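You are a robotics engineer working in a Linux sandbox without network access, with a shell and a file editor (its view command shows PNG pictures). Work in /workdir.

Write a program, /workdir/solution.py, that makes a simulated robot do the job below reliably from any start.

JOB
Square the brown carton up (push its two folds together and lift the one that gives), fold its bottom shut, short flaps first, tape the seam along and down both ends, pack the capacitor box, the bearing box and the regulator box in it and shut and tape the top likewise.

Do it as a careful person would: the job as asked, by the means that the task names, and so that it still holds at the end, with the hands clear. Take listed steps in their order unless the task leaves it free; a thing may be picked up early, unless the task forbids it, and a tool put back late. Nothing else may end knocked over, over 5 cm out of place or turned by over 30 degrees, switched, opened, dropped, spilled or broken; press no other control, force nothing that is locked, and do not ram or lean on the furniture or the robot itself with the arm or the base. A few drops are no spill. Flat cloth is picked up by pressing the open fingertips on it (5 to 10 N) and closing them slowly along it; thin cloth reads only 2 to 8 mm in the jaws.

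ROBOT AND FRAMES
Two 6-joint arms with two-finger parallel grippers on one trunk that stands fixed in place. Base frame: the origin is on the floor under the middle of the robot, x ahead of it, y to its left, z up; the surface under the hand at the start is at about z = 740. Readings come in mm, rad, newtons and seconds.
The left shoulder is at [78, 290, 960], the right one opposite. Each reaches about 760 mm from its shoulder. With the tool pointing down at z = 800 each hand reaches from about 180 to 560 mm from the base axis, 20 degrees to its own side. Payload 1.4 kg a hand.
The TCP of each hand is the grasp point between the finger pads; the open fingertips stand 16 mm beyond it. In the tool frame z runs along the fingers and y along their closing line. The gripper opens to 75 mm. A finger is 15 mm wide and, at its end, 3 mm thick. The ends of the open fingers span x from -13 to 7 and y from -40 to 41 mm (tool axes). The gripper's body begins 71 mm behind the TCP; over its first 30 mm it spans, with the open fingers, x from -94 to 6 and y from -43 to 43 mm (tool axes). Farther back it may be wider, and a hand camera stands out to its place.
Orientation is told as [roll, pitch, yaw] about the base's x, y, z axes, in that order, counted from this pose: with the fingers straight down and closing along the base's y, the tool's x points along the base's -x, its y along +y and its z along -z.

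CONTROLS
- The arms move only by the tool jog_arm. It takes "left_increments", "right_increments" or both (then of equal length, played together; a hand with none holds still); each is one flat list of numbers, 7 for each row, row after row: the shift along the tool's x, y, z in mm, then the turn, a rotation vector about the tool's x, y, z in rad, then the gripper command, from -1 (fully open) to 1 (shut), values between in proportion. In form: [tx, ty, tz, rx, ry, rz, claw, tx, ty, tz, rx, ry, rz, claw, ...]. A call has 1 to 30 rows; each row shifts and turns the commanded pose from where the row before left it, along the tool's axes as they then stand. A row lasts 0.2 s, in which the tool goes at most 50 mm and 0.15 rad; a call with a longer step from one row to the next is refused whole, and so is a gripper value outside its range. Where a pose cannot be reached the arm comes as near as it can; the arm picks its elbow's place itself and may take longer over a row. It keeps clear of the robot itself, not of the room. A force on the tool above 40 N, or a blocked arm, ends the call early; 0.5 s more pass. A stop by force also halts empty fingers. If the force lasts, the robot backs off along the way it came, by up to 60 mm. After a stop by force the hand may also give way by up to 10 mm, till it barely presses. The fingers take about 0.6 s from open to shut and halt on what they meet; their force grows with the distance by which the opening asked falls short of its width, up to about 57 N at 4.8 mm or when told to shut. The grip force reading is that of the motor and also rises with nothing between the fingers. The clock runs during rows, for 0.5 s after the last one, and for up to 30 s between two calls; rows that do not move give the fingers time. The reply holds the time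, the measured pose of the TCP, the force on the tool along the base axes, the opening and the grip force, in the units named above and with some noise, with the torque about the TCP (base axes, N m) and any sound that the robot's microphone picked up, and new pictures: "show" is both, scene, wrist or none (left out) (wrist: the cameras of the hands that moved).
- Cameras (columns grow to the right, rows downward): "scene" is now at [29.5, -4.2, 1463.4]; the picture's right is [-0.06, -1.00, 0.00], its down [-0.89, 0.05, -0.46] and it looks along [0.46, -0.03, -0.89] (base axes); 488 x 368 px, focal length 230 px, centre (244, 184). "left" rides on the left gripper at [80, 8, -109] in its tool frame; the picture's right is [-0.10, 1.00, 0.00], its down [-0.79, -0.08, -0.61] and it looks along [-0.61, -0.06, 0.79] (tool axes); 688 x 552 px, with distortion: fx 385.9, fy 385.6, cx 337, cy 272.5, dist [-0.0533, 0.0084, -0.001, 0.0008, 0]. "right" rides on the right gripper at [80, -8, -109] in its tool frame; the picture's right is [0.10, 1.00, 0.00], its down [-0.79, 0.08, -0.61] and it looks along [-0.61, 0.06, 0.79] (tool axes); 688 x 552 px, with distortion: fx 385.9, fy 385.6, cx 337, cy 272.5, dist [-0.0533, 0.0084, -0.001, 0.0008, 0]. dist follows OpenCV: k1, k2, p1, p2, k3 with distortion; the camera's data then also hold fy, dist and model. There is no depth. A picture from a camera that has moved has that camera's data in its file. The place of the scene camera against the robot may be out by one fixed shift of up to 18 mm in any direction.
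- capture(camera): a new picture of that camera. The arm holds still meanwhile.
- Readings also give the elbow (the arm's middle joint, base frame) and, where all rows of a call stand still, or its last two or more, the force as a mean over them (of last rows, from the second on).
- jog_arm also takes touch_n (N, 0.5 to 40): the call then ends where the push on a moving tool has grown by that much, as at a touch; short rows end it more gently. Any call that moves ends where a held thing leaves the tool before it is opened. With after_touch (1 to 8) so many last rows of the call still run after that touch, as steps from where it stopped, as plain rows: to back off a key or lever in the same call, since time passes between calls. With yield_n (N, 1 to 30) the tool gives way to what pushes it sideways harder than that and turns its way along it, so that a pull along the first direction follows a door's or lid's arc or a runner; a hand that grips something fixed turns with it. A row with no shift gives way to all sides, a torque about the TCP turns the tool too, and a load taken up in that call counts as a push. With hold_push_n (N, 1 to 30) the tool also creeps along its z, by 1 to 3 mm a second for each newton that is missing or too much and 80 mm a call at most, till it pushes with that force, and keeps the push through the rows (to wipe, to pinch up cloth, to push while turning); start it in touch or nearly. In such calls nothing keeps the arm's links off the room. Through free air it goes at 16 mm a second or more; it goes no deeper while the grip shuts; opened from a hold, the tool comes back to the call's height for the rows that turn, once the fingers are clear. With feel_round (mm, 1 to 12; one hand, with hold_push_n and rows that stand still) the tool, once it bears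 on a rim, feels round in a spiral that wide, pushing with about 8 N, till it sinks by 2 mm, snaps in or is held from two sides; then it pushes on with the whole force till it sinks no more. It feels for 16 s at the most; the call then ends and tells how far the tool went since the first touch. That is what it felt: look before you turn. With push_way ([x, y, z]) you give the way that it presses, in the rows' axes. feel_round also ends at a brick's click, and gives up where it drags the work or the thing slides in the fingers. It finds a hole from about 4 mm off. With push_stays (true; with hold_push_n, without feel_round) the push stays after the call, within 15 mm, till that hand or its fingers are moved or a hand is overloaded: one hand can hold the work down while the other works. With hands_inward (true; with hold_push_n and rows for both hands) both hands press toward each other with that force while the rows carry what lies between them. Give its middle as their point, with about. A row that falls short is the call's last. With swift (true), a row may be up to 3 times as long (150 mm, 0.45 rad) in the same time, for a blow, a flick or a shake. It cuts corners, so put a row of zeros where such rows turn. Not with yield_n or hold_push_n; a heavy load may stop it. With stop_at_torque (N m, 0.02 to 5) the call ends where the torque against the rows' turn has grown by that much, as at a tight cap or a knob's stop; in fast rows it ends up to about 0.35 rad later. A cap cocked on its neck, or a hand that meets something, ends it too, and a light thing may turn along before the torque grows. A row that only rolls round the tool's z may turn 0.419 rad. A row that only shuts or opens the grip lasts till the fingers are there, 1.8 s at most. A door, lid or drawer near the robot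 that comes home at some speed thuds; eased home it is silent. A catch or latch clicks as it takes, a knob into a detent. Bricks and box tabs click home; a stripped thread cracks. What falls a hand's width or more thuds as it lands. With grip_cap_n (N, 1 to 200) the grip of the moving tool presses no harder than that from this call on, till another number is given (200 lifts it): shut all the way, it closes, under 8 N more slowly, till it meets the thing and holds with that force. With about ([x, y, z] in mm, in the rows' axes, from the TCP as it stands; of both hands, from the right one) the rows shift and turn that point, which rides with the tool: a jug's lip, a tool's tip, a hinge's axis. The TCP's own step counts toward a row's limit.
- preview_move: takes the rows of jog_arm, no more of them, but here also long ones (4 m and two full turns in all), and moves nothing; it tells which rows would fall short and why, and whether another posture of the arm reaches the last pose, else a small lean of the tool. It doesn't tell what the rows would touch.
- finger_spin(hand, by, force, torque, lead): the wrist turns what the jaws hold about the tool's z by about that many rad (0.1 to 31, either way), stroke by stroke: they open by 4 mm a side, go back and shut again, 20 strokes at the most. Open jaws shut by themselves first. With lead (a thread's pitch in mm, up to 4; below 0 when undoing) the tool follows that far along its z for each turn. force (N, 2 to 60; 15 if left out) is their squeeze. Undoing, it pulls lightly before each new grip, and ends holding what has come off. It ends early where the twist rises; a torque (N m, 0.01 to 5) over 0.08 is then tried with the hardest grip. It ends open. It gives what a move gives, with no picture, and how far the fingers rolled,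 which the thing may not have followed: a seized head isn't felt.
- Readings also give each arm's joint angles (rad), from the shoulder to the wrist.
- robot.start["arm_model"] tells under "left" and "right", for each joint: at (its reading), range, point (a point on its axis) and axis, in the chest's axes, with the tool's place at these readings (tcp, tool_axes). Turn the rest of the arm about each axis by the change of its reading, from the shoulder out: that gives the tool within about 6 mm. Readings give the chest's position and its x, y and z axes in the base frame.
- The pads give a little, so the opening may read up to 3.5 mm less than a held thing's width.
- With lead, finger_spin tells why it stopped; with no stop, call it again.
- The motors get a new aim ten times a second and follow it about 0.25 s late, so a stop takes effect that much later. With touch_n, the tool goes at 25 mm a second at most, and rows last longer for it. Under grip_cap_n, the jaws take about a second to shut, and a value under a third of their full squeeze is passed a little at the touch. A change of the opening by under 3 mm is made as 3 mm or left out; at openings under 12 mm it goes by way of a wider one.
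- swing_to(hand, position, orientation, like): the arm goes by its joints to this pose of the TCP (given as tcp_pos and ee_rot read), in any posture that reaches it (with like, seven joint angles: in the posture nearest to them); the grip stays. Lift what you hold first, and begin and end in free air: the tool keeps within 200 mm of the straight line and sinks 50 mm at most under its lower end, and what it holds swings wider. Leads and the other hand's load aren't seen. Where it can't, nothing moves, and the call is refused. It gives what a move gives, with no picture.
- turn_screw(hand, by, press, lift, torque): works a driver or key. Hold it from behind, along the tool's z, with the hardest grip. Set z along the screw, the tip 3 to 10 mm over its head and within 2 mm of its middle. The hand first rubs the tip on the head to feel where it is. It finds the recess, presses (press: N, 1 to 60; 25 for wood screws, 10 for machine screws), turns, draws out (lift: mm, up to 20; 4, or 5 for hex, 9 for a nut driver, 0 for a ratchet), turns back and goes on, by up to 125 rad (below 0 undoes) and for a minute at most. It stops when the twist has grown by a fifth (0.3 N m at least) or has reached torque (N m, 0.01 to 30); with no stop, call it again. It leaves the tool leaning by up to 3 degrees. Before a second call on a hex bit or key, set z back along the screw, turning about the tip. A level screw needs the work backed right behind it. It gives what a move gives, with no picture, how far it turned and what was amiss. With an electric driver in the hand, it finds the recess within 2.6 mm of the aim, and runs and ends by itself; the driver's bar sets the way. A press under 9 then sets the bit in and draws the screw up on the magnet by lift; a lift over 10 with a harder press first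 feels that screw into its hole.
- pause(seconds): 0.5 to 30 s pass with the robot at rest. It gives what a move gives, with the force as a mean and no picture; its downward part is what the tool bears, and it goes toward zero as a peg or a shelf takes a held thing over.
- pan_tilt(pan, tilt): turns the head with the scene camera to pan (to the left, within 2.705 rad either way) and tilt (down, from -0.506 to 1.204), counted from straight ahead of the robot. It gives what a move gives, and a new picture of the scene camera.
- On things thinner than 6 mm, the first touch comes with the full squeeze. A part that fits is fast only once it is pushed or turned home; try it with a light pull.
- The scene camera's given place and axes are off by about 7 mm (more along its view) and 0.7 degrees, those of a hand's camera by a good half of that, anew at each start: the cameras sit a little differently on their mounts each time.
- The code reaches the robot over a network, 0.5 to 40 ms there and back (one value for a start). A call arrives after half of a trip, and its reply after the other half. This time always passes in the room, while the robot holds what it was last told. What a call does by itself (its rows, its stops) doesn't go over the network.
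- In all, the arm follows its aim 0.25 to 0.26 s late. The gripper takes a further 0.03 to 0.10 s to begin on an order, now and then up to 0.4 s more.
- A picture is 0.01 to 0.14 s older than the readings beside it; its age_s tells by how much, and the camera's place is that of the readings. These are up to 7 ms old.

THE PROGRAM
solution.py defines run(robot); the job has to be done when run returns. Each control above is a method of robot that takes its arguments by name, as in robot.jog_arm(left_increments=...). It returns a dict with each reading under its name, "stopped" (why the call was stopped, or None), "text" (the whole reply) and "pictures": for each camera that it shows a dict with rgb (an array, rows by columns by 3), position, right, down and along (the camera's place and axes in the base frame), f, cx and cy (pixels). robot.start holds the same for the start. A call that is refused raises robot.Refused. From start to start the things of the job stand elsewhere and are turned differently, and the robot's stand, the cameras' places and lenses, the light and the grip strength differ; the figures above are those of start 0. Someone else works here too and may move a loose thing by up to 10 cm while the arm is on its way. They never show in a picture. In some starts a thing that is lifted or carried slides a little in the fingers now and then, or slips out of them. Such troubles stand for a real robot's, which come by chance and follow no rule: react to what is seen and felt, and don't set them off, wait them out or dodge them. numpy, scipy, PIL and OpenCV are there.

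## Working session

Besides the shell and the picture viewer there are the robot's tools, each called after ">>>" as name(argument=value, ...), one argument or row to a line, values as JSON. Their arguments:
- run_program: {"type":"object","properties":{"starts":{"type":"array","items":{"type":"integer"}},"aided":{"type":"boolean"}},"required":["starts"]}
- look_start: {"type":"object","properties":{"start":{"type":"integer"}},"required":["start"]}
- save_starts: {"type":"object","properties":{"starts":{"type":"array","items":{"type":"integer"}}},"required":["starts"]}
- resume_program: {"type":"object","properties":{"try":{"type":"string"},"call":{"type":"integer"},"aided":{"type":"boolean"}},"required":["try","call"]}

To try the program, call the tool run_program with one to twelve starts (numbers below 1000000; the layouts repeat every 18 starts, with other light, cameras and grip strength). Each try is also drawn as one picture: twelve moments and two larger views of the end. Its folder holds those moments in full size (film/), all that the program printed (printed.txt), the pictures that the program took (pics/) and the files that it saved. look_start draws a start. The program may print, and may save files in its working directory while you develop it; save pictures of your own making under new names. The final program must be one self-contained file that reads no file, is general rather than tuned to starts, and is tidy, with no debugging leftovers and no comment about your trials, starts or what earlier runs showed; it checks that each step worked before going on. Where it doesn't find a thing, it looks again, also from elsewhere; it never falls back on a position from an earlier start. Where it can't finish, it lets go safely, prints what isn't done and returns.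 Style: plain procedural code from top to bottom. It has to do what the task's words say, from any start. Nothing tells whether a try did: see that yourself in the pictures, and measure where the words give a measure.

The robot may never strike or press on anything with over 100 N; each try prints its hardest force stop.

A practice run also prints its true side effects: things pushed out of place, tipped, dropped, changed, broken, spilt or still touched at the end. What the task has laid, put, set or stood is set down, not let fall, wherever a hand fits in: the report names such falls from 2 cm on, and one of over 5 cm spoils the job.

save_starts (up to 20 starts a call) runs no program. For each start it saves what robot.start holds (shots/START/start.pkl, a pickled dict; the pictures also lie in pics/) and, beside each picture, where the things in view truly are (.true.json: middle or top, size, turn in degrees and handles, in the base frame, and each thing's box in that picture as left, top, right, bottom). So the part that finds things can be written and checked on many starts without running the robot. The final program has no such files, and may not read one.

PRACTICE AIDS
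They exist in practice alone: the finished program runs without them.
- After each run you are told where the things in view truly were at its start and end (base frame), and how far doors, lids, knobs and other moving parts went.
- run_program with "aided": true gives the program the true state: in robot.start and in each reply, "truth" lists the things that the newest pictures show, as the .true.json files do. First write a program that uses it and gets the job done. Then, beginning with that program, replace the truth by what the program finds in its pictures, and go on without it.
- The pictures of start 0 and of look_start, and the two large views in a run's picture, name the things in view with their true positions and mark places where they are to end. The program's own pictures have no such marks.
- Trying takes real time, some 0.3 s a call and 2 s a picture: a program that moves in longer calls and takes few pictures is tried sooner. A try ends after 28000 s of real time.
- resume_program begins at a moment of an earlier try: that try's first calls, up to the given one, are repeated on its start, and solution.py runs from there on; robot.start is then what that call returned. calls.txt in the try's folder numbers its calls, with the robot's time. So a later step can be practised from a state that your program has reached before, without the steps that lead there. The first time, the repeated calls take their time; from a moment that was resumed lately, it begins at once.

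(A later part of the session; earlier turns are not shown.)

View /workdir/pics/s.png

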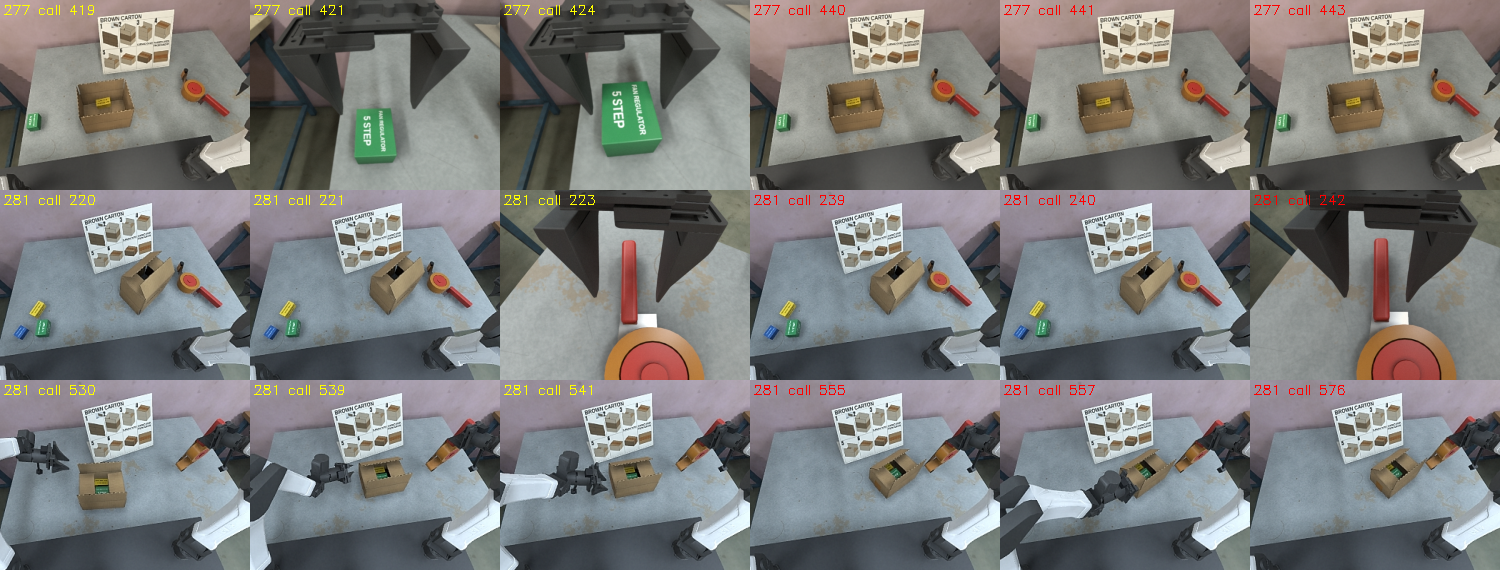

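```bash
cd /workdir && cat dev/probe.py && cp dev/probe.py solution.py
```

```text
def run(robot):
    print("\n".join(l for l in robot.start["text"].split("\n") if not any(w in l for w in ("chest", "elbow", "joint", "head"))))
    for c in ("scene","left","right"):
        robot.capture(camera=c)
```

>>> resume_program(
  try="164_start277",
  call=432,
)

```text
start 277: the program ran to its end; ended at 637 s after 3 calls; force stops 0; side effects: none; picture: runs/165_start277/film.png
truly, at the start (base frame, mm): brown carton middle [340.0, -215.0, 742.0], turned -99.0 degrees; capacitor box middle [398.0, 137.0, 758.0], turned -139.0 degrees; brown carton inside top [296.0, -208.0, 818.0], turned -99.0 degrees; bearing box middle [274.0, 27.0, 754.0], turned -77.0 degrees; regulator box middle [506.0, 126.0, 762.0], turned 81.0 degrees; brown carton left wall middle [346.0, -180.0, 748.0], turned to 2.0 degrees (shut 90.0, open 0.0); brown carton front bottom flap middle [253.0, -200.0, 742.0], turned to 0.0 degrees (shut 90.0, open 0.0); brown carton left bottom flap middle [262.0, -166.0, 748.0], turned to 0.0 degrees (shut 90.0, open 0.0); brown carton back wall middle [316.0, -363.0, 751.0], turned to 178.0 degrees (shut 90.0, open 0.0); brown carton back bottom flap middle [228.0, -348.0, 751.0], turned to 0.0 degrees (shut 90.0, open 0.0); brown carton front top flap middle [428.0, -229.0, 742.0], turned to 0.0 degrees (shut 90.0, open 0.0); brown carton left top flap middle [430.0, -194.0, 748.0], turned to 0.0 degrees (shut 90.0, open 0.0); brown carton back top flap middle [404.0, -377.0, 751.0], turned to 0.0 degrees (shut 90.0, open 0.0); red tape gun middle [354.0, -616.0, 769.0], turned 10.0 degrees; carton leaflet middle [719.0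, -250.0, 873.0], turned -90.0 degrees
truly, at the end (base frame, mm): brown carton middle [440.0, -17.0, 792.0], turned -90.0 degrees; capacitor box middle [420.0, -18.0, 765.0], turned 91.0 degrees; brown carton inside top [363.0, -17.0, 748.0], turned -90.0 degrees; bearing box middle [310.0, -19.0, 758.0], turned -87.0 degrees; brown carton back top flap middle [287.0, -24.0, 881.0], turned to 0.8 degrees (shut 90.0, open 0.0); brown carton front top flap middle [440.0, -17.0, 881.0], turned to 0.2 degrees (shut 90.0, open 0.0); brown carton left top flap middle [362.0, 92.0, 877.0], turned to -0.6 degrees (shut 90.0, open 0.0); brown carton right top flap middle [364.0, -132.0, 877.0], turned to 0.2 degrees (shut 90.0, open 0.0); brown carton back wall middle [286.0, -24.0, 792.0], turned to 92.6 degrees (shut 90.0, open 0.0); brown carton left wall middle [362.0, 91.0, 792.0], turned to 87.4 degrees (shut 90.0, open 0.0); brown carton right wall middle [364.0, -132.0, 792.0], turned to 87.4 degrees (shut 90.0, open 0.0); brown carton back bottom flap middle [325.0, -24.0, 742.0], turned to 90.4 degrees (shut 90.0, open 0.0); brown carton front bottom flap middle [402.0, -17.0, 742.0], turned to 90.3 degrees (shut 90.0, open 0.0); brown carton left bottom flap middle [364.0, 53.0, 746.0], turned to 90.6 degrees (shut 90.0, open 0.0); brown carton right bottom flap middle [362.0, -94.0, 747.0], turned to 92.3 degrees (shut 90.0, open 0.0); red tape gun middle [390.0, -539.0, 769.0], turned 28.0 degrees
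truly, parts that move: brown carton left wall turns from 90 (shut) to 0 (open) degrees: 2 at the start, 2 to 134.4 on the way, 87.4 at the end; brown carton front bottom flap turns from 90 (shut) to 0 (open) degrees: 0 at the start, -4.3 to 90.4 on the way, 90.3 at the end; brown carton left bottom flap turns from 90 (shut) to 0 (open) degrees: 0 at the start, 0 to 172 on the way, 90.6 at the end; brown carton back wall turns from 90 (shut) to 0 (open) degrees: 178 at the start, 45.6 to 178 on the way, 92.6 at the end; brown carton back bottom flap turns from 90 (shut) to 0 (open) degrees: 0 at the start, -5.6 to 90.5 on the way, 90.4 at the end; brown carton front top flap turns from 90 (shut) to 0 (open) degrees: 0 at the start, -6.5 to 1.9 on the way, 0.2 at the end; brown carton left top flap turns from 90 (shut) to 0 (open) degrees: 0 at the start, -0.6 to 0.8 on the way, -0.6 at the end; brown carton back top flap turns from 90 (shut) to 0 (open) degrees: 0 at the start, 0 to 4.8 on the way, 0.8 at the end
time: 637.0
left_tcp_pos: [360.3, -21.9, 990.7]
left_ee_rot: [0.096, -0.174, -1.587]
left_ft_force: [2.1, -0.8, 2.2]
left_mean force: [1.6, -1.26, 1.13]
left_ft_torque: [0.0, 0.01, 0.02]
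left_finger_gap: 0.0
left_finger_force: 0.1
right_tcp_pos: [213.2, -522.0, 1087.5]
right_ee_rot: [-0.026, -0.356, -0.934]
right_ft_force: [0.5, -1.0, -0.3]
right_mean force: [0.65, -0.39, -0.08]
right_ft_torque: [0.01, 0.02, -0.01]
right_finger_gap: 72.5
right_finger_force: 0.0
```

>>> resume_program(
  try="164_start281",
  call=230,
)

```text
start 281: the program ran to its end; ended at 356 s after 3 calls; force stops 0; side effects: none; picture: runs/166_start281/film.png
truly, at the start (base frame, mm): brown carton middle [340.0, -143.0, 742.0], turned -88.0 degrees; capacitor box middle [232.0, 101.0, 758.0], turned -39.0 degrees; brown carton inside top [296.0, -145.0, 818.0], turned -88.0 degrees; bearing box middle [504.0, 117.0, 754.0], turned 130.0 degrees; regulator box middle [437.0, 233.0, 762.0], turned -48.0 degrees; brown carton back wall middle [346.0, -293.0, 751.0], turned to 178.0 degrees (shut 90.0, open 0.0); brown carton left wall middle [339.0, -108.0, 748.0], turned to 2.0 degrees (shut 90.0, open 0.0); brown carton front bottom flap middle [251.0, -147.0, 742.0], turned to 0.0 degrees (shut 90.0, open 0.0); brown carton back bottom flap middle [258.0, -297.0, 751.0], turned to 0.0 degrees (shut 90.0, open 0.0); brown carton left bottom flap middle [254.0, -112.0, 748.0], turned to 0.0 degrees (shut 90.0, open 0.0); brown carton front top flap middle [429.0, -140.0, 742.0], turned to 0.0 degrees (shut 90.0, open 0.0); brown carton back top flap middle [435.0, -289.0, 751.0], turned to 0.0 degrees (shut 90.0, open 0.0); brown carton left top flap middle [423.0, -105.0, 748.0], turned to 0.0 degrees (shut 90.0, open 0.0); carton leaflet middle [710.0, -177.0, 873.0], turned -77.0 degrees; red tape gun middle [367.0, -548.0, 769.0], turned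 3.0 degrees
truly, at the end (base frame, mm): brown carton middle [345.0, -297.0, 866.0], turned -55.0 degrees; capacitor box middle [380.0, 323.0, 758.0], turned -31.0 degrees; brown carton inside top [408.0, -253.0, 911.0], turned -55.0 degrees; bearing box middle [276.0, 392.0, 754.0], turned 147.0 degrees; regulator box middle [278.0, 283.0, 762.0], turned -3.0 degrees; red tape gun middle [398.0, -562.0, 769.0], turned 27.0 degrees; brown carton right bottom flap middle [453.0, -315.0, 914.0], turned to 88.6 degrees (shut 90.0, open 0.0); brown carton right top flap middle [473.0, -348.0, 782.0], turned to -0.0 degrees (shut 90.0, open 0.0); brown carton front bottom flap middle [365.0, -283.0, 946.0], turned to 40.3 degrees (shut 90.0, open 0.0); brown carton front top flap middle [346.0, -296.0, 778.0], turned to 1.5 degrees (shut 90.0, open 0.0); brown carton back bottom flap middle [452.0, -230.0, 944.0], turned to 46.2 degrees (shut 90.0, open 0.0); brown carton left bottom flap middle [366.0, -196.0, 910.0], turned to 95.0 degrees (shut 90.0, open 0.0); brown carton back top flap middle [475.0, -215.0, 778.0], turned to 0.2 degrees (shut 90.0, open 0.0); brown carton left wall middle [346.0, -164.0, 866.0], turned to 87.4 degrees (shut 90.0, open 0.0); brown carton left top flap middle [347.0, -164.0, 782.0], turned to 1.2 degrees (shut 90.0, open 0.0)
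truly, parts that move: brown carton back wall turns from 90 (shut) to 0 (open) degrees: 178 at the start, 45 to 178 on the way, 92.6 at the end; brown carton left wall turns from 90 (shut) to 0 (open) degrees: 2 at the start, 2 to 135 on the way, 87.4 at the end; brown carton front bottom flap turns from 90 (shut) to 0 (open) degrees: 0 at the start, -6.9 to 80.3 on the way, 40.3 at the end; brown carton back bottom flap turns from 90 (shut) to 0 (open) degrees: 0 at the start, -9.6 to 84.1 on the way, 46.2 at the end; brown carton left bottom flap turns from 90 (shut) to 0 (open) degrees: 0 at the start, 0 to 172 on the way, 95 at the end; brown carton front top flap turns from 90 (shut) to 0 (open) degrees: 0 at the start, -2 to 4.4 on the way, 1.5 at the end; brown carton back top flap turns from 90 (shut) to 0 (open) degrees: 0 at the start, -0.5 to 2.6 on the way, 0.2 at the end; brown carton left top flap turns from 90 (shut) to 0 (open) degrees: 0 at the start, 0 to 3 on the way, 1.2 at the end
time: 355.9
left_tcp_pos: [325.1, 388.0, 1015.1]
left_ee_rot: [-0.005, -0.3, 0.339]
left_ft_force: [-2.1, -0.1, -2.2]
left_ft_torque: [0.02, 0.01, -0.01]
left_finger_gap: 0.0
left_finger_force: 38.3
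right_tcp_pos: [363.9, -584.0, 914.2]
right_ee_rot: [0.18, 0.449, -2.428]
right_ft_force: [-0.2, 0.4, -1.0]
right_ft_torque: [-0.02, 0.01, -0.04]
right_finger_gap: 12.0
right_finger_force: 0.1
```

```bash
cd /workdir && cp dev/final_164.py solution.py && sed -n 1,420p solution.py
```

```text
"""Squares up a flat carton, shuts and tapes its bottom, packs three boxes and shuts and tapes its top.

Lengths are in mm, forces in N, moments in N m. A hand's pose is (fingertip position, tool axes).
"""
import itertools
import re
from functools import partial

import cv2
import numpy as np
from scipy.optimize import least_squares, minimize
from scipy.spatial.transform import Rotation

X, Y, Z = np.eye(3)
rad = np.radians
TABLE = 740.0

SIDE = {"left": 1.0, "right": -1.0}
DOWN = np.diag([-1.0, 1.0, -1.0])
AHEAD = np.array([[0.0, 0, 1], [0, 1, 0], [-1, 0, 0]])
TIP = 16 * Z
JOINT_LOW = np.array([-2.583, -1.535, 0.035, -1.535, 0.035, -2.059])
JOINT_HIGH = np.array([3.019, 2.059, 3.054, 1.535, 3.106, 2.059])
JOINT_STIFFNESS = np.array([80.0, 80, 80, 10, 10, 10])
TRUNK, AROUND_TRUNK = (870 * Z, 0, (316, 820, 23)), (800 * Z, 0, (366, 870, 100))
SHOULDER_PLATE = np.array([(165, 415, 882), (165, -415, 882), (-100, -415, 882), (-100, 415, 882)])

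LENGTH, WIDTH, HEIGHT, FLAP, BOARD = 220.0, 150.0, 100.6, 76.8, 3.5
SHUT = dict.fromkeys(("near", "far", "left", "right"), 90.0)
KEPT_FOLD, LOCKING_FOLD, CREASED = 0.52, 65.0, 43.0
BOXES = {"capacitor box": (75, 36, 36), "regulator box": (70, 50, 45), "bearing box": (50, 40, 28)}
PACKING_SIDE = {"capacitor box": 1, "bearing box": -1, "regulator box": 0}
BOX_GRIP = 10
STOCK_EDGE = 262.0
HOLD_BACK, PUSH_RADIUS, PINCH_DEPTH = 45.0, 62.0, 19.0
WORK_PLACE = np.array([365, -20, TABLE])
PACKING_SITE = {"at": WORK_PLACE, "yaw": rad(-86)}
TURNING_SITE = {"at": np.array([435, -70, TABLE]), "yaw": rad(-90)}
FAR_CREASE_SITE = {"at": np.array([420, -190, TABLE]), "yaw": rad(-83)}
TAPE_SITE = {"at": np.array([404, -260, TABLE]), "yaw": rad(-55)}
PACK_YAW = rad(-72)

GUN_HALF, GUN_WEIGHT = 29.0, 5.5
GUN_REST = np.array([385, -540, TABLE + GUN_HALF]), rad(30)
GUN_ROLLING_SITE = np.array([405, -538, TABLE + GUN_HALF]), rad(-44)
ROLLER, GUN_BALANCE = np.array([141.5, -50.5, 0]), np.array([10.0, -10, -3])
GUN_HANDLE, GUN_HUB = np.array([-88.0, -17, 0]), np.array([33, 7.5, 0])
GUN_LIES = Rotation.from_euler("zx", ((0, 0), (6.4, 90), (0, 180), (-21, -90), (5, -90), (28, -90), (49, -90)),
                               degrees=True).as_matrix()
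GUN_GRASP = np.array([-42.0, -17, -20]), Rotation.from_euler("xy", (180, -20), degrees=True).as_matrix()

# Hue, its spread and the least saturation, with the table taken as white.
COLOURS = {"card": (31, 11, 0.22), "tape": (29, 10, 0.54), "red": (2, 14, 0.42), "capacitor box": (60, 21, 0.36),
           "bearing box": (218, 25, 0.28), "regulator box": (137, 35, 0.2)}
GLOSSY = "bearing box", "regulator box"
LIGHT_IN_CARTON = np.float32((1.09, 1, 0.84))

state = {}


# ---------------------------------------------------------------- geometry

def vec(*values):
    return np.array(values, float)


def unit(v):
    return v / np.linalg.norm(v)


def turn(rotation_vector):
    return cv2.Rodrigues(np.asarray(rotation_vector, float))[0]


def turn_between(a, b):
    return Rotation.from_matrix(a.T @ b).as_rotvec()


def blend(a, b, degrees):
    """Direction a, turned toward the direction b that is square to it."""
    return a * np.cos(rad(degrees)) + b * np.sin(rad(degrees))


def axes(z, x):
    z = unit(z)
    x = unit(x - z * (z @ x))
    return np.column_stack([x, np.cross(z, x), z])


def shifted(pose, shift):
    return pose[0] + shift, pose[1]


def heading(R):
    return np.arctan2(R[1, 0], R[0, 0])


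def wrapped(angle, period=2 * np.pi):
    return (angle + period / 2) % period - period / 2


# ---------------------------------------------------------------- the arms

def arm_chain(hand, q):
    """Place and axes of each link from the shoulder out, and last those of the fingertip."""
    side = SIDE[hand]
    turns = (-side * q[0] * Z, q[1] * Y, (q[2] - np.pi / 2) * Y, q[3] * Y,
             side * (q[4] - np.pi / 2) * Z, -side * q[5] * X)
    links = ((20, 0, 0), (0, 0, 264), (245, 0, 60), (74, 0, 0), (0, 0, 0), (182.3, 0, -44))
    p, R, chain = vec(60, 300 * side, 960), np.eye(3), []
    for joint, link in zip(turns, links):
        R = R @ turn(joint)
        chain.append((p, R))
        p = p + R @ link
    return chain + [(p, R @ AHEAD)]


def solve_arm(hand, pose):
    """Joint angles for a pose, and how far they are inside their ranges (below 0: out of reach)."""
    side = SIDE[hand]
    wrist = pose[0] - pose[1] @ (44, 0, 182.3) - (60, 300 * side, 960)
    azimuth = np.arctan2(wrist[1], wrist[0])
    M = turn(-azimuth * Z) @ pose[1] @ AHEAD.T
    yaw = np.arcsin(np.clip(M[1, 0], -1, 1))
    pitch = np.arctan2(-M[2, 0], M[0, 0])
    roll = np.arctan2(-M[1, 2], M[1, 1])
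    out = np.hypot(wrist[0], wrist[1]) - 20 - 74 * np.cos(pitch)
    up = wrist[2] + 74 * np.sin(pitch)
    upper, fore, span = 264.0, np.hypot(245, 60), np.hypot(out, up)
    bend = np.arccos(np.clip((span ** 2 - upper ** 2 - fore ** 2) / (2 * upper * fore), -1, 1))
    shoulder = np.arctan2(out, up) - np.arctan2(fore * np.sin(bend), upper + fore * np.cos(bend))
    elbow = bend + np.arctan2(60, 245)
    q = vec(-side * azimuth, shoulder, elbow, pitch - shoulder - elbow + np.pi / 2,
            np.pi / 2 + side * yaw, -side * roll)
    return q, min((q - JOINT_LOW).min(), (JOINT_HIGH - q).min(), (upper + fore - span) / 100)


def outward(hand, place):
    """The level way from a shoulder to a place."""
    return (place - (60, 300 * SIDE[hand], 0)) * (1, 1, 0)


def reachable(hand, pose, margin=0.08):
    return solve_arm(hand, pose)[1] > margin and clearance(hand_spheres(hand, pose, 75), *TRUNK) > 150 * margin


def leaned_into_reach(hand, pose, force=0 * Z):
    """The pose with the tool leaned outward, or inward, as little as lets the hand exert the force there."""
    across = unit(np.cross(outward(hand, pose[0]), Z))
    for margin, degrees in itertools.product((0.12, 0.02, -0.1), sorted(range(-60, 61, 2), key=abs)):
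        leaned = pose[0], turn(rad(degrees) * across) @ pose[1]
        if reachable(hand, leaned, margin) and solve_arm(hand, loaded(hand, leaned, force))[1] > margin - 0.08:
            return leaned
    raise RuntimeError(f"the {hand} hand cannot reach {pose[0].round()}")


def within_ranges(hand, pose):
    """The pose, or the nearest one to it where a joint would just pass its end."""
    q, margin = solve_arm(hand, pose)
    require(margin > -0.2, f"the {hand} hand cannot reach {pose[0].round()}")
    return pose if margin > 0.01 else arm_chain(hand, np.clip(q, JOINT_LOW + 0.01, JOINT_HIGH - 0.01))[-1]


def loaded(hand, pose, force, at=None, moment=(0, 0, 0)):
    """The aim at which the soft joints hold the pose while exerting a force and a moment."""
    q = solve_arm(hand, pose)[0]
    at = pose[0] if at is None else at
    side = SIDE[hand]
    torques = [(R @ axis) @ (np.cross(at - p, force) / 1000 + moment)
               for (p, R), axis in zip(arm_chain(hand, q), (-side * Z, Y, Y, Y, side * Z, -side * X))]
    return arm_chain(hand, q + torques / JOINT_STIFFNESS)[-1]


def hand_spheres(hand, pose, opening):
    """Rows of x, y, z and radius that fill the fingers, the gripper's body and its camera."""
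    y = 8 * SIDE[hand]
    parts = [np.linspace((-44, 0, -182, 31), (-44, 0, -121, 31), 3),
             np.linspace((0, y, -131, 7), (75, y, -131, 7), 7), [(86, y, -133, 17)]]
    parts += [np.linspace((-79, row, -102, 16), (-9, row, -102, 16), 4) for row in (-28, 0, 28)]
    for finger, t in itertools.product((-1, 1), np.linspace(0, 1, 9)):
        r = 2 + 11 * t
        rest = finger * (opening / 2 + r), -2 - 75 * t, r
        parts.append(np.linspace((7 - r - 15 * t, *rest), (r - 13 - 65 * t, *rest), 4))
    spheres = np.vstack(parts)
    return np.c_[pose[0] + spheres[:, :3] @ pose[1].T, spheres[:, 3]]


def arm_spheres(hand, q, opening):
    _, (shoulder, _), (elbow, fore), (pitch, link), (wrist, _), _, pose = arm_chain(hand, q)
    knee = elbow + fore @ (50, 0, 58)
    links = ((shoulder, elbow, 42, 7), (elbow, knee, 50, 3), (knee, pitch, 38, 7),
             (pitch, wrist, 33, 3), (wrist, wrist + 60 * link[:, 2], 33, 3))
    return np.vstack([np.linspace((*a, r), (*b, r), n) for a, b, r, n in links]
                     + [hand_spheres(hand, pose, opening)])


def clearance(spheres, place, yaw, size):
    """The least distance of the spheres from a block that stands at a place."""
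    local = (spheres[:, :3] - place - size[2] / 2 * Z) @ turn(yaw * Z)
    return (np.linalg.norm(np.maximum(np.abs(local) - np.divide(size, 2), 0), axis=1) - spheres[:, 3]).min()


# ---------------------------------------------------------------- moving

def ask(control, **arguments):
    try:
        reply = getattr(state["robot"], control)(**arguments)
    except state["robot"].Refused as refusal:
        raise RuntimeError(f"a call was refused ({refusal})") from refusal
    state["reading"].update({name: value for name, value in reply.items() if name != "pictures"})
    return reply


def pose_of(hand):
    reading = state["reading"]
    R = Rotation.from_euler("xyz", reading[hand + "_ee_rot"]).as_matrix() @ DOWN
    return reading[hand + "_tcp_pos"] + R @ TIP, R


def gap_of(hand):
    return state["reading"][hand + "_finger_gap"]


def cut_into_rows(paths, step, spin):
    """For each hand the pose at the end of each row; the hands pass their n-th poses together."""
    rows = {hand: [state["aim"][hand]] for hand in paths}
    for i in range(max(map(len, paths.values()))):
        legs = {}
        for hand, path in paths.items():
            (p, R), goal = rows[hand][-1], within_ranges(hand, path[min(i, len(path) - 1)])
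            legs[hand] = p, R, goal[0] - p, turn_between(R, goal[1])
        count = 1 + int(max(max(np.linalg.norm(way) / step, np.linalg.norm(twist) / spin)
                            for _, _, way, twist in legs.values()))
        for hand, (p, R, way, twist) in legs.items():
            rows[hand] += [(p + way * t, R @ turn(twist * t)) for t in np.arange(1, count + 1) / count]
    return {hand: [within_ranges(hand, pose) for pose in poses[1:]] for hand, poses in rows.items()}


def increments(hand, poses):
    numbers = []
    for (p, R), (to, Q) in zip([state["aim"][hand]] + poses, poses):
        numbers += [*R.T @ (to - Q @ TIP - p + R @ TIP), *turn_between(R, Q), 1 - state["opening"][hand] / 37.5]
    return [float(number) for number in numbers]


def move(paths, step=45.0, spin=0.145, opening=None, **options):
    """Takes each named hand through its list of poses. Returns what was heard on the way."""
    if opening is not None:
        state["opening"].update(dict.fromkeys(paths, opening))
        state["holding"] -= set(paths)
    rows = cut_into_rows(paths, step, spin)
    heard = ""
    while any(rows.values()):
        reply = ask("jog_arm", **{hand + "_increments": increments(hand, rows[hand][:30]) for hand in rows}, **options)
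        heard += " ".join(line for line in reply["text"].split("\n") if "heard" in line)
        stopped, short = reply["stopped"], "out of reach" in reply["text"]
        done = int(re.search(r"row (\d+)", stopped or reply["text"])[1]) if stopped or short else 30
        for hand in rows:
            state["aim"][hand] = pose_of(hand) if stopped else rows[hand][:done][-1]
        state["astray"].update(SIDE if stopped or short else ())
        require(not short or "short by 0.0 mm" in reply["text"], "a move fell short")
        require(not stopped or "left the tool" in stopped, f"a move was stopped ({stopped})")
        lost = {hand for hand in state["holding"] if gap_of(hand) < 1}
        state["holding"] -= lost
        require(lost.isdisjoint(rows), "what was held slipped out of the fingers")
        rows = cut_into_rows({hand: poses[done - bool(stopped):] for hand, poses in rows.items()}, step, spin)
    return heard


def restore_aim(hand):
    """A move that falls short leaves the robot's commanded pose off the program's aim; this sets it there again."""
    if hand in state["astray"]:
        tip, R = state["aim"][hand]
        ask("swing_to", hand=hand, position=(tip - R @ TIP).tolist(),
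            orientation=Rotation.from_matrix(R @ DOWN).as_euler("xyz").tolist())
        state["astray"].remove(hand)


def route(hand, *goals):
    """Poses through free air from the present aim by way of the goals, with all joints turning evenly."""
    path, q = [], solve_arm(hand, state["aim"][hand])[0]
    for goal in goals:
        end = solve_arm(hand, within_ranges(hand, goal))[0]
        probe = [arm_chain(hand, angles)[-1] for angles in np.linspace(q, end, 9)]
        count = 1 + int(8 * max(max(np.linalg.norm(b[0] - a[0]) / 43, np.linalg.norm(turn_between(a[1], b[1])) / 0.139)
                                for a, b in zip(probe, probe[1:])))
        path += [arm_chain(hand, angles)[-1] for angles in np.linspace(q, end, count + 1)[1:]]
        q = end
    return path


def settle(hand, pose, tolerance=2.5):
    """Makes up for the joints' friction until the hand reads the pose, or something is in its way."""
    limit = 20
    while tolerance < np.linalg.norm(pose[0] - pose_of(hand)[0]) < limit:
        error = pose[0] - pose_of(hand)[0]
        move({hand: [shifted(state["aim"][hand], error)]})
        limit = 0.8 * np.linalg.norm(error)


def grip(hand, opening, **options):
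    move({hand: [state["aim"][hand]]}, opening=opening, **options)
    return gap_of(hand)


def take_hold(hand, thing, width, force=200, leeway=8):
    require(abs(grip(hand, 0, grip_cap_n=force) - width) < min(0.75 * width, leeway), f"the {thing} was missed")
    state["holding"].add(hand)


def raised(hand, azimuth, reach, lean=0.3):
    swing = turn(rad(azimuth) * Z)
    tip = vec(60, 300 * SIDE[hand], 1000) + reach * swing @ X
    return leaned_into_reach(hand, (tip, swing @ turn(-lean * Y) @ DOWN))


def aside(hand):
    """A pose beside the work, out of the head camera's way."""
    return raised(hand, 20 if hand == "left" else -55, 275)


def step_aside(*hands):
    move({hand: route(hand, aside(hand)) for hand in hands})
    for hand in hands:
        restore_aim(hand)


def require(condition, failure):
    if not condition:
        raise RuntimeError(failure)


# ---------------------------------------------------------------- pictures

def table_colour(view, rgb):
    """The common colour nearest to grey among the places where the bare table should show."""
    seen = 1 + sample(view, rgb, state["bare table"])[sample(view, view["hidden"], state["bare table"]) == 0]
    require(len(seen) > 8, "a camera does not see the table")
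    colour = np.ones(3)
    for _ in range(4):
        colour = np.median(seen[np.argsort(np.ptp(np.log(seen / colour), axis=1))[:len(seen) * 4 // 9]], axis=0)
    return colour


def view_of(camera, picture):
    """A picture without distortion or colour cast, its camera's corrected pose, and what the arms hide in it."""
    zoom = 2 if camera == "scene" else 1
    K = vec((picture["f"], 0, picture["cx"]), (0, picture.get("fy", picture["f"]), picture["cy"]), Z)
    rgb = cv2.undistort(picture["rgb"], K, vec(*picture.get("dist", [0] * 5)))
    rgb = cv2.GaussianBlur(cv2.resize(rgb.astype(np.float32), None, fx=zoom, fy=zoom), (0, 0), 0.8)
    shift, twist = state["mounts"].get(camera, np.zeros((2, 3)))
    R = np.column_stack([picture["right"], picture["down"], picture["along"]])
    view = {"place": picture["position"] + R @ shift, "axes": R @ turn(twist), "f": zoom * K[0, 0],
            "centre": zoom * (K[:2, 2] + 0.5) - 0.5, "hidden": np.zeros(rgb.shape[:2], np.uint8),
            "glare": rgb.max(2) > 240, "clutter": False, "evidence": {}}
    for hand in SIDE:
        spheres = arm_spheres(hand, solve_arm(hand, pose_of(hand))[0], gap_of(hand))
        depths = (spheres[:, :3] - view["place"]) @ view["axes"][:, 2]
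        for spot, radius, depth in zip(project(view, spheres[:, :3]), spheres[:, 3] + 4 * zoom, depths):
            if depth > radius + 45:
                cv2.circle(view["hidden"], spot.astype(int), int(view["f"] * radius / depth), 1, -1)
    cv2.fillConvexPoly(view["hidden"], project(view, SHOULDER_PLATE).astype(np.int32), int(camera == "scene"))
    if camera not in state["white"]:
        state["white"][camera] = table_colour(view, rgb)
    view["rgb"] = rgb / state["white"][camera]
    view["hsv"] = cv2.cvtColor(view["rgb"], cv2.COLOR_RGB2HSV)
    return view


def look(camera, swing=0.0):
    if camera == "scene" and swing != state["head"]:
        ask("pan_tilt", pan=swing - 0.15, tilt=1.0)
        state["head"] = swing
    view = view_of(camera, ask("capture", camera=camera)["pictures"][camera])
    return dict(view, clutter=state["clutter"]) if camera == "scene" and not swing else view


def project(view, points):
    local = (points - view["place"]) @ view["axes"]
    return view["centre"] + view["f"] * local[..., :2] / np.maximum(local[..., 2:], 20)


def point_at(view, pixel, height):
    ray = view["axes"] @ (*(pixel - view["centre"]) / view["f"], 1)
    return view["place"] + ray * (height - view["place"][2]) / min(ray[2], -0.01)


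def sample(view, image, points):
    columns, rows = project(view, points).round().astype(int).T
    inside = (columns >= 0) & (rows >= 0) & (columns < image.shape[1]) & (rows < image.shape[0])
    return image[rows[inside], columns[inside]]


def likeness(view, colour):
    """How well each pixel matches a colour, from 0 to 1."""
    hue, saturation, value = cv2.split(view["hsv"])
    if colour == "shade":
        return np.clip(3 - 10 * value, 0, 1) * (1 - view["hidden"])
    middle, spread, least = COLOURS[colour]
    if colour in GLOSSY:
        saturation = saturation * np.maximum(value, 1) ** 2
    return (np.clip((spread - abs(wrapped(hue - middle, 360))) / 6 + 0.5, 0, 1)
            * np.clip((saturation - least) / 0.14 + 0.5, 0, 1) * (value > 0.12))


def evidence(view, colour):
    """For each pixel: 1 for the colour, -1 for background, and near 0 for what may be in front of it."""
    if colour not in view["evidence"]:
        match = likeness(view, colour)
        _, saturation, value = cv2.split(view["hsv"])
        unclear = view["hidden"] | (value < 0.2) | (view["glare"] & (value > 1.15) & (colour in BOXES))
        against = np.where(unclear, 0.05, np.where(saturation > 0.33, 0.5, 1))

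        # What is seen nearly level may stand beyond the table, and counts less.
        rays = (np.dstack(np.indices(match.shape)[::-1]) - view["centre"]) / view["f"]
        trust = np.where(rays @ view["axes"][2, :2] + view["axes"][2, 2] > -0.35, 0.3, 1)
        trust = np.where(view["clutter"] & (colour == "card"), 0, trust)
        view["evidence"][colour] = (match * trust - (1 - match) * against).astype(np.float32)
    return view["evidence"][colour]
```

```bash
cd /workdir && cmp solution.py dev/final_164.py && echo same
```

```text
same
```

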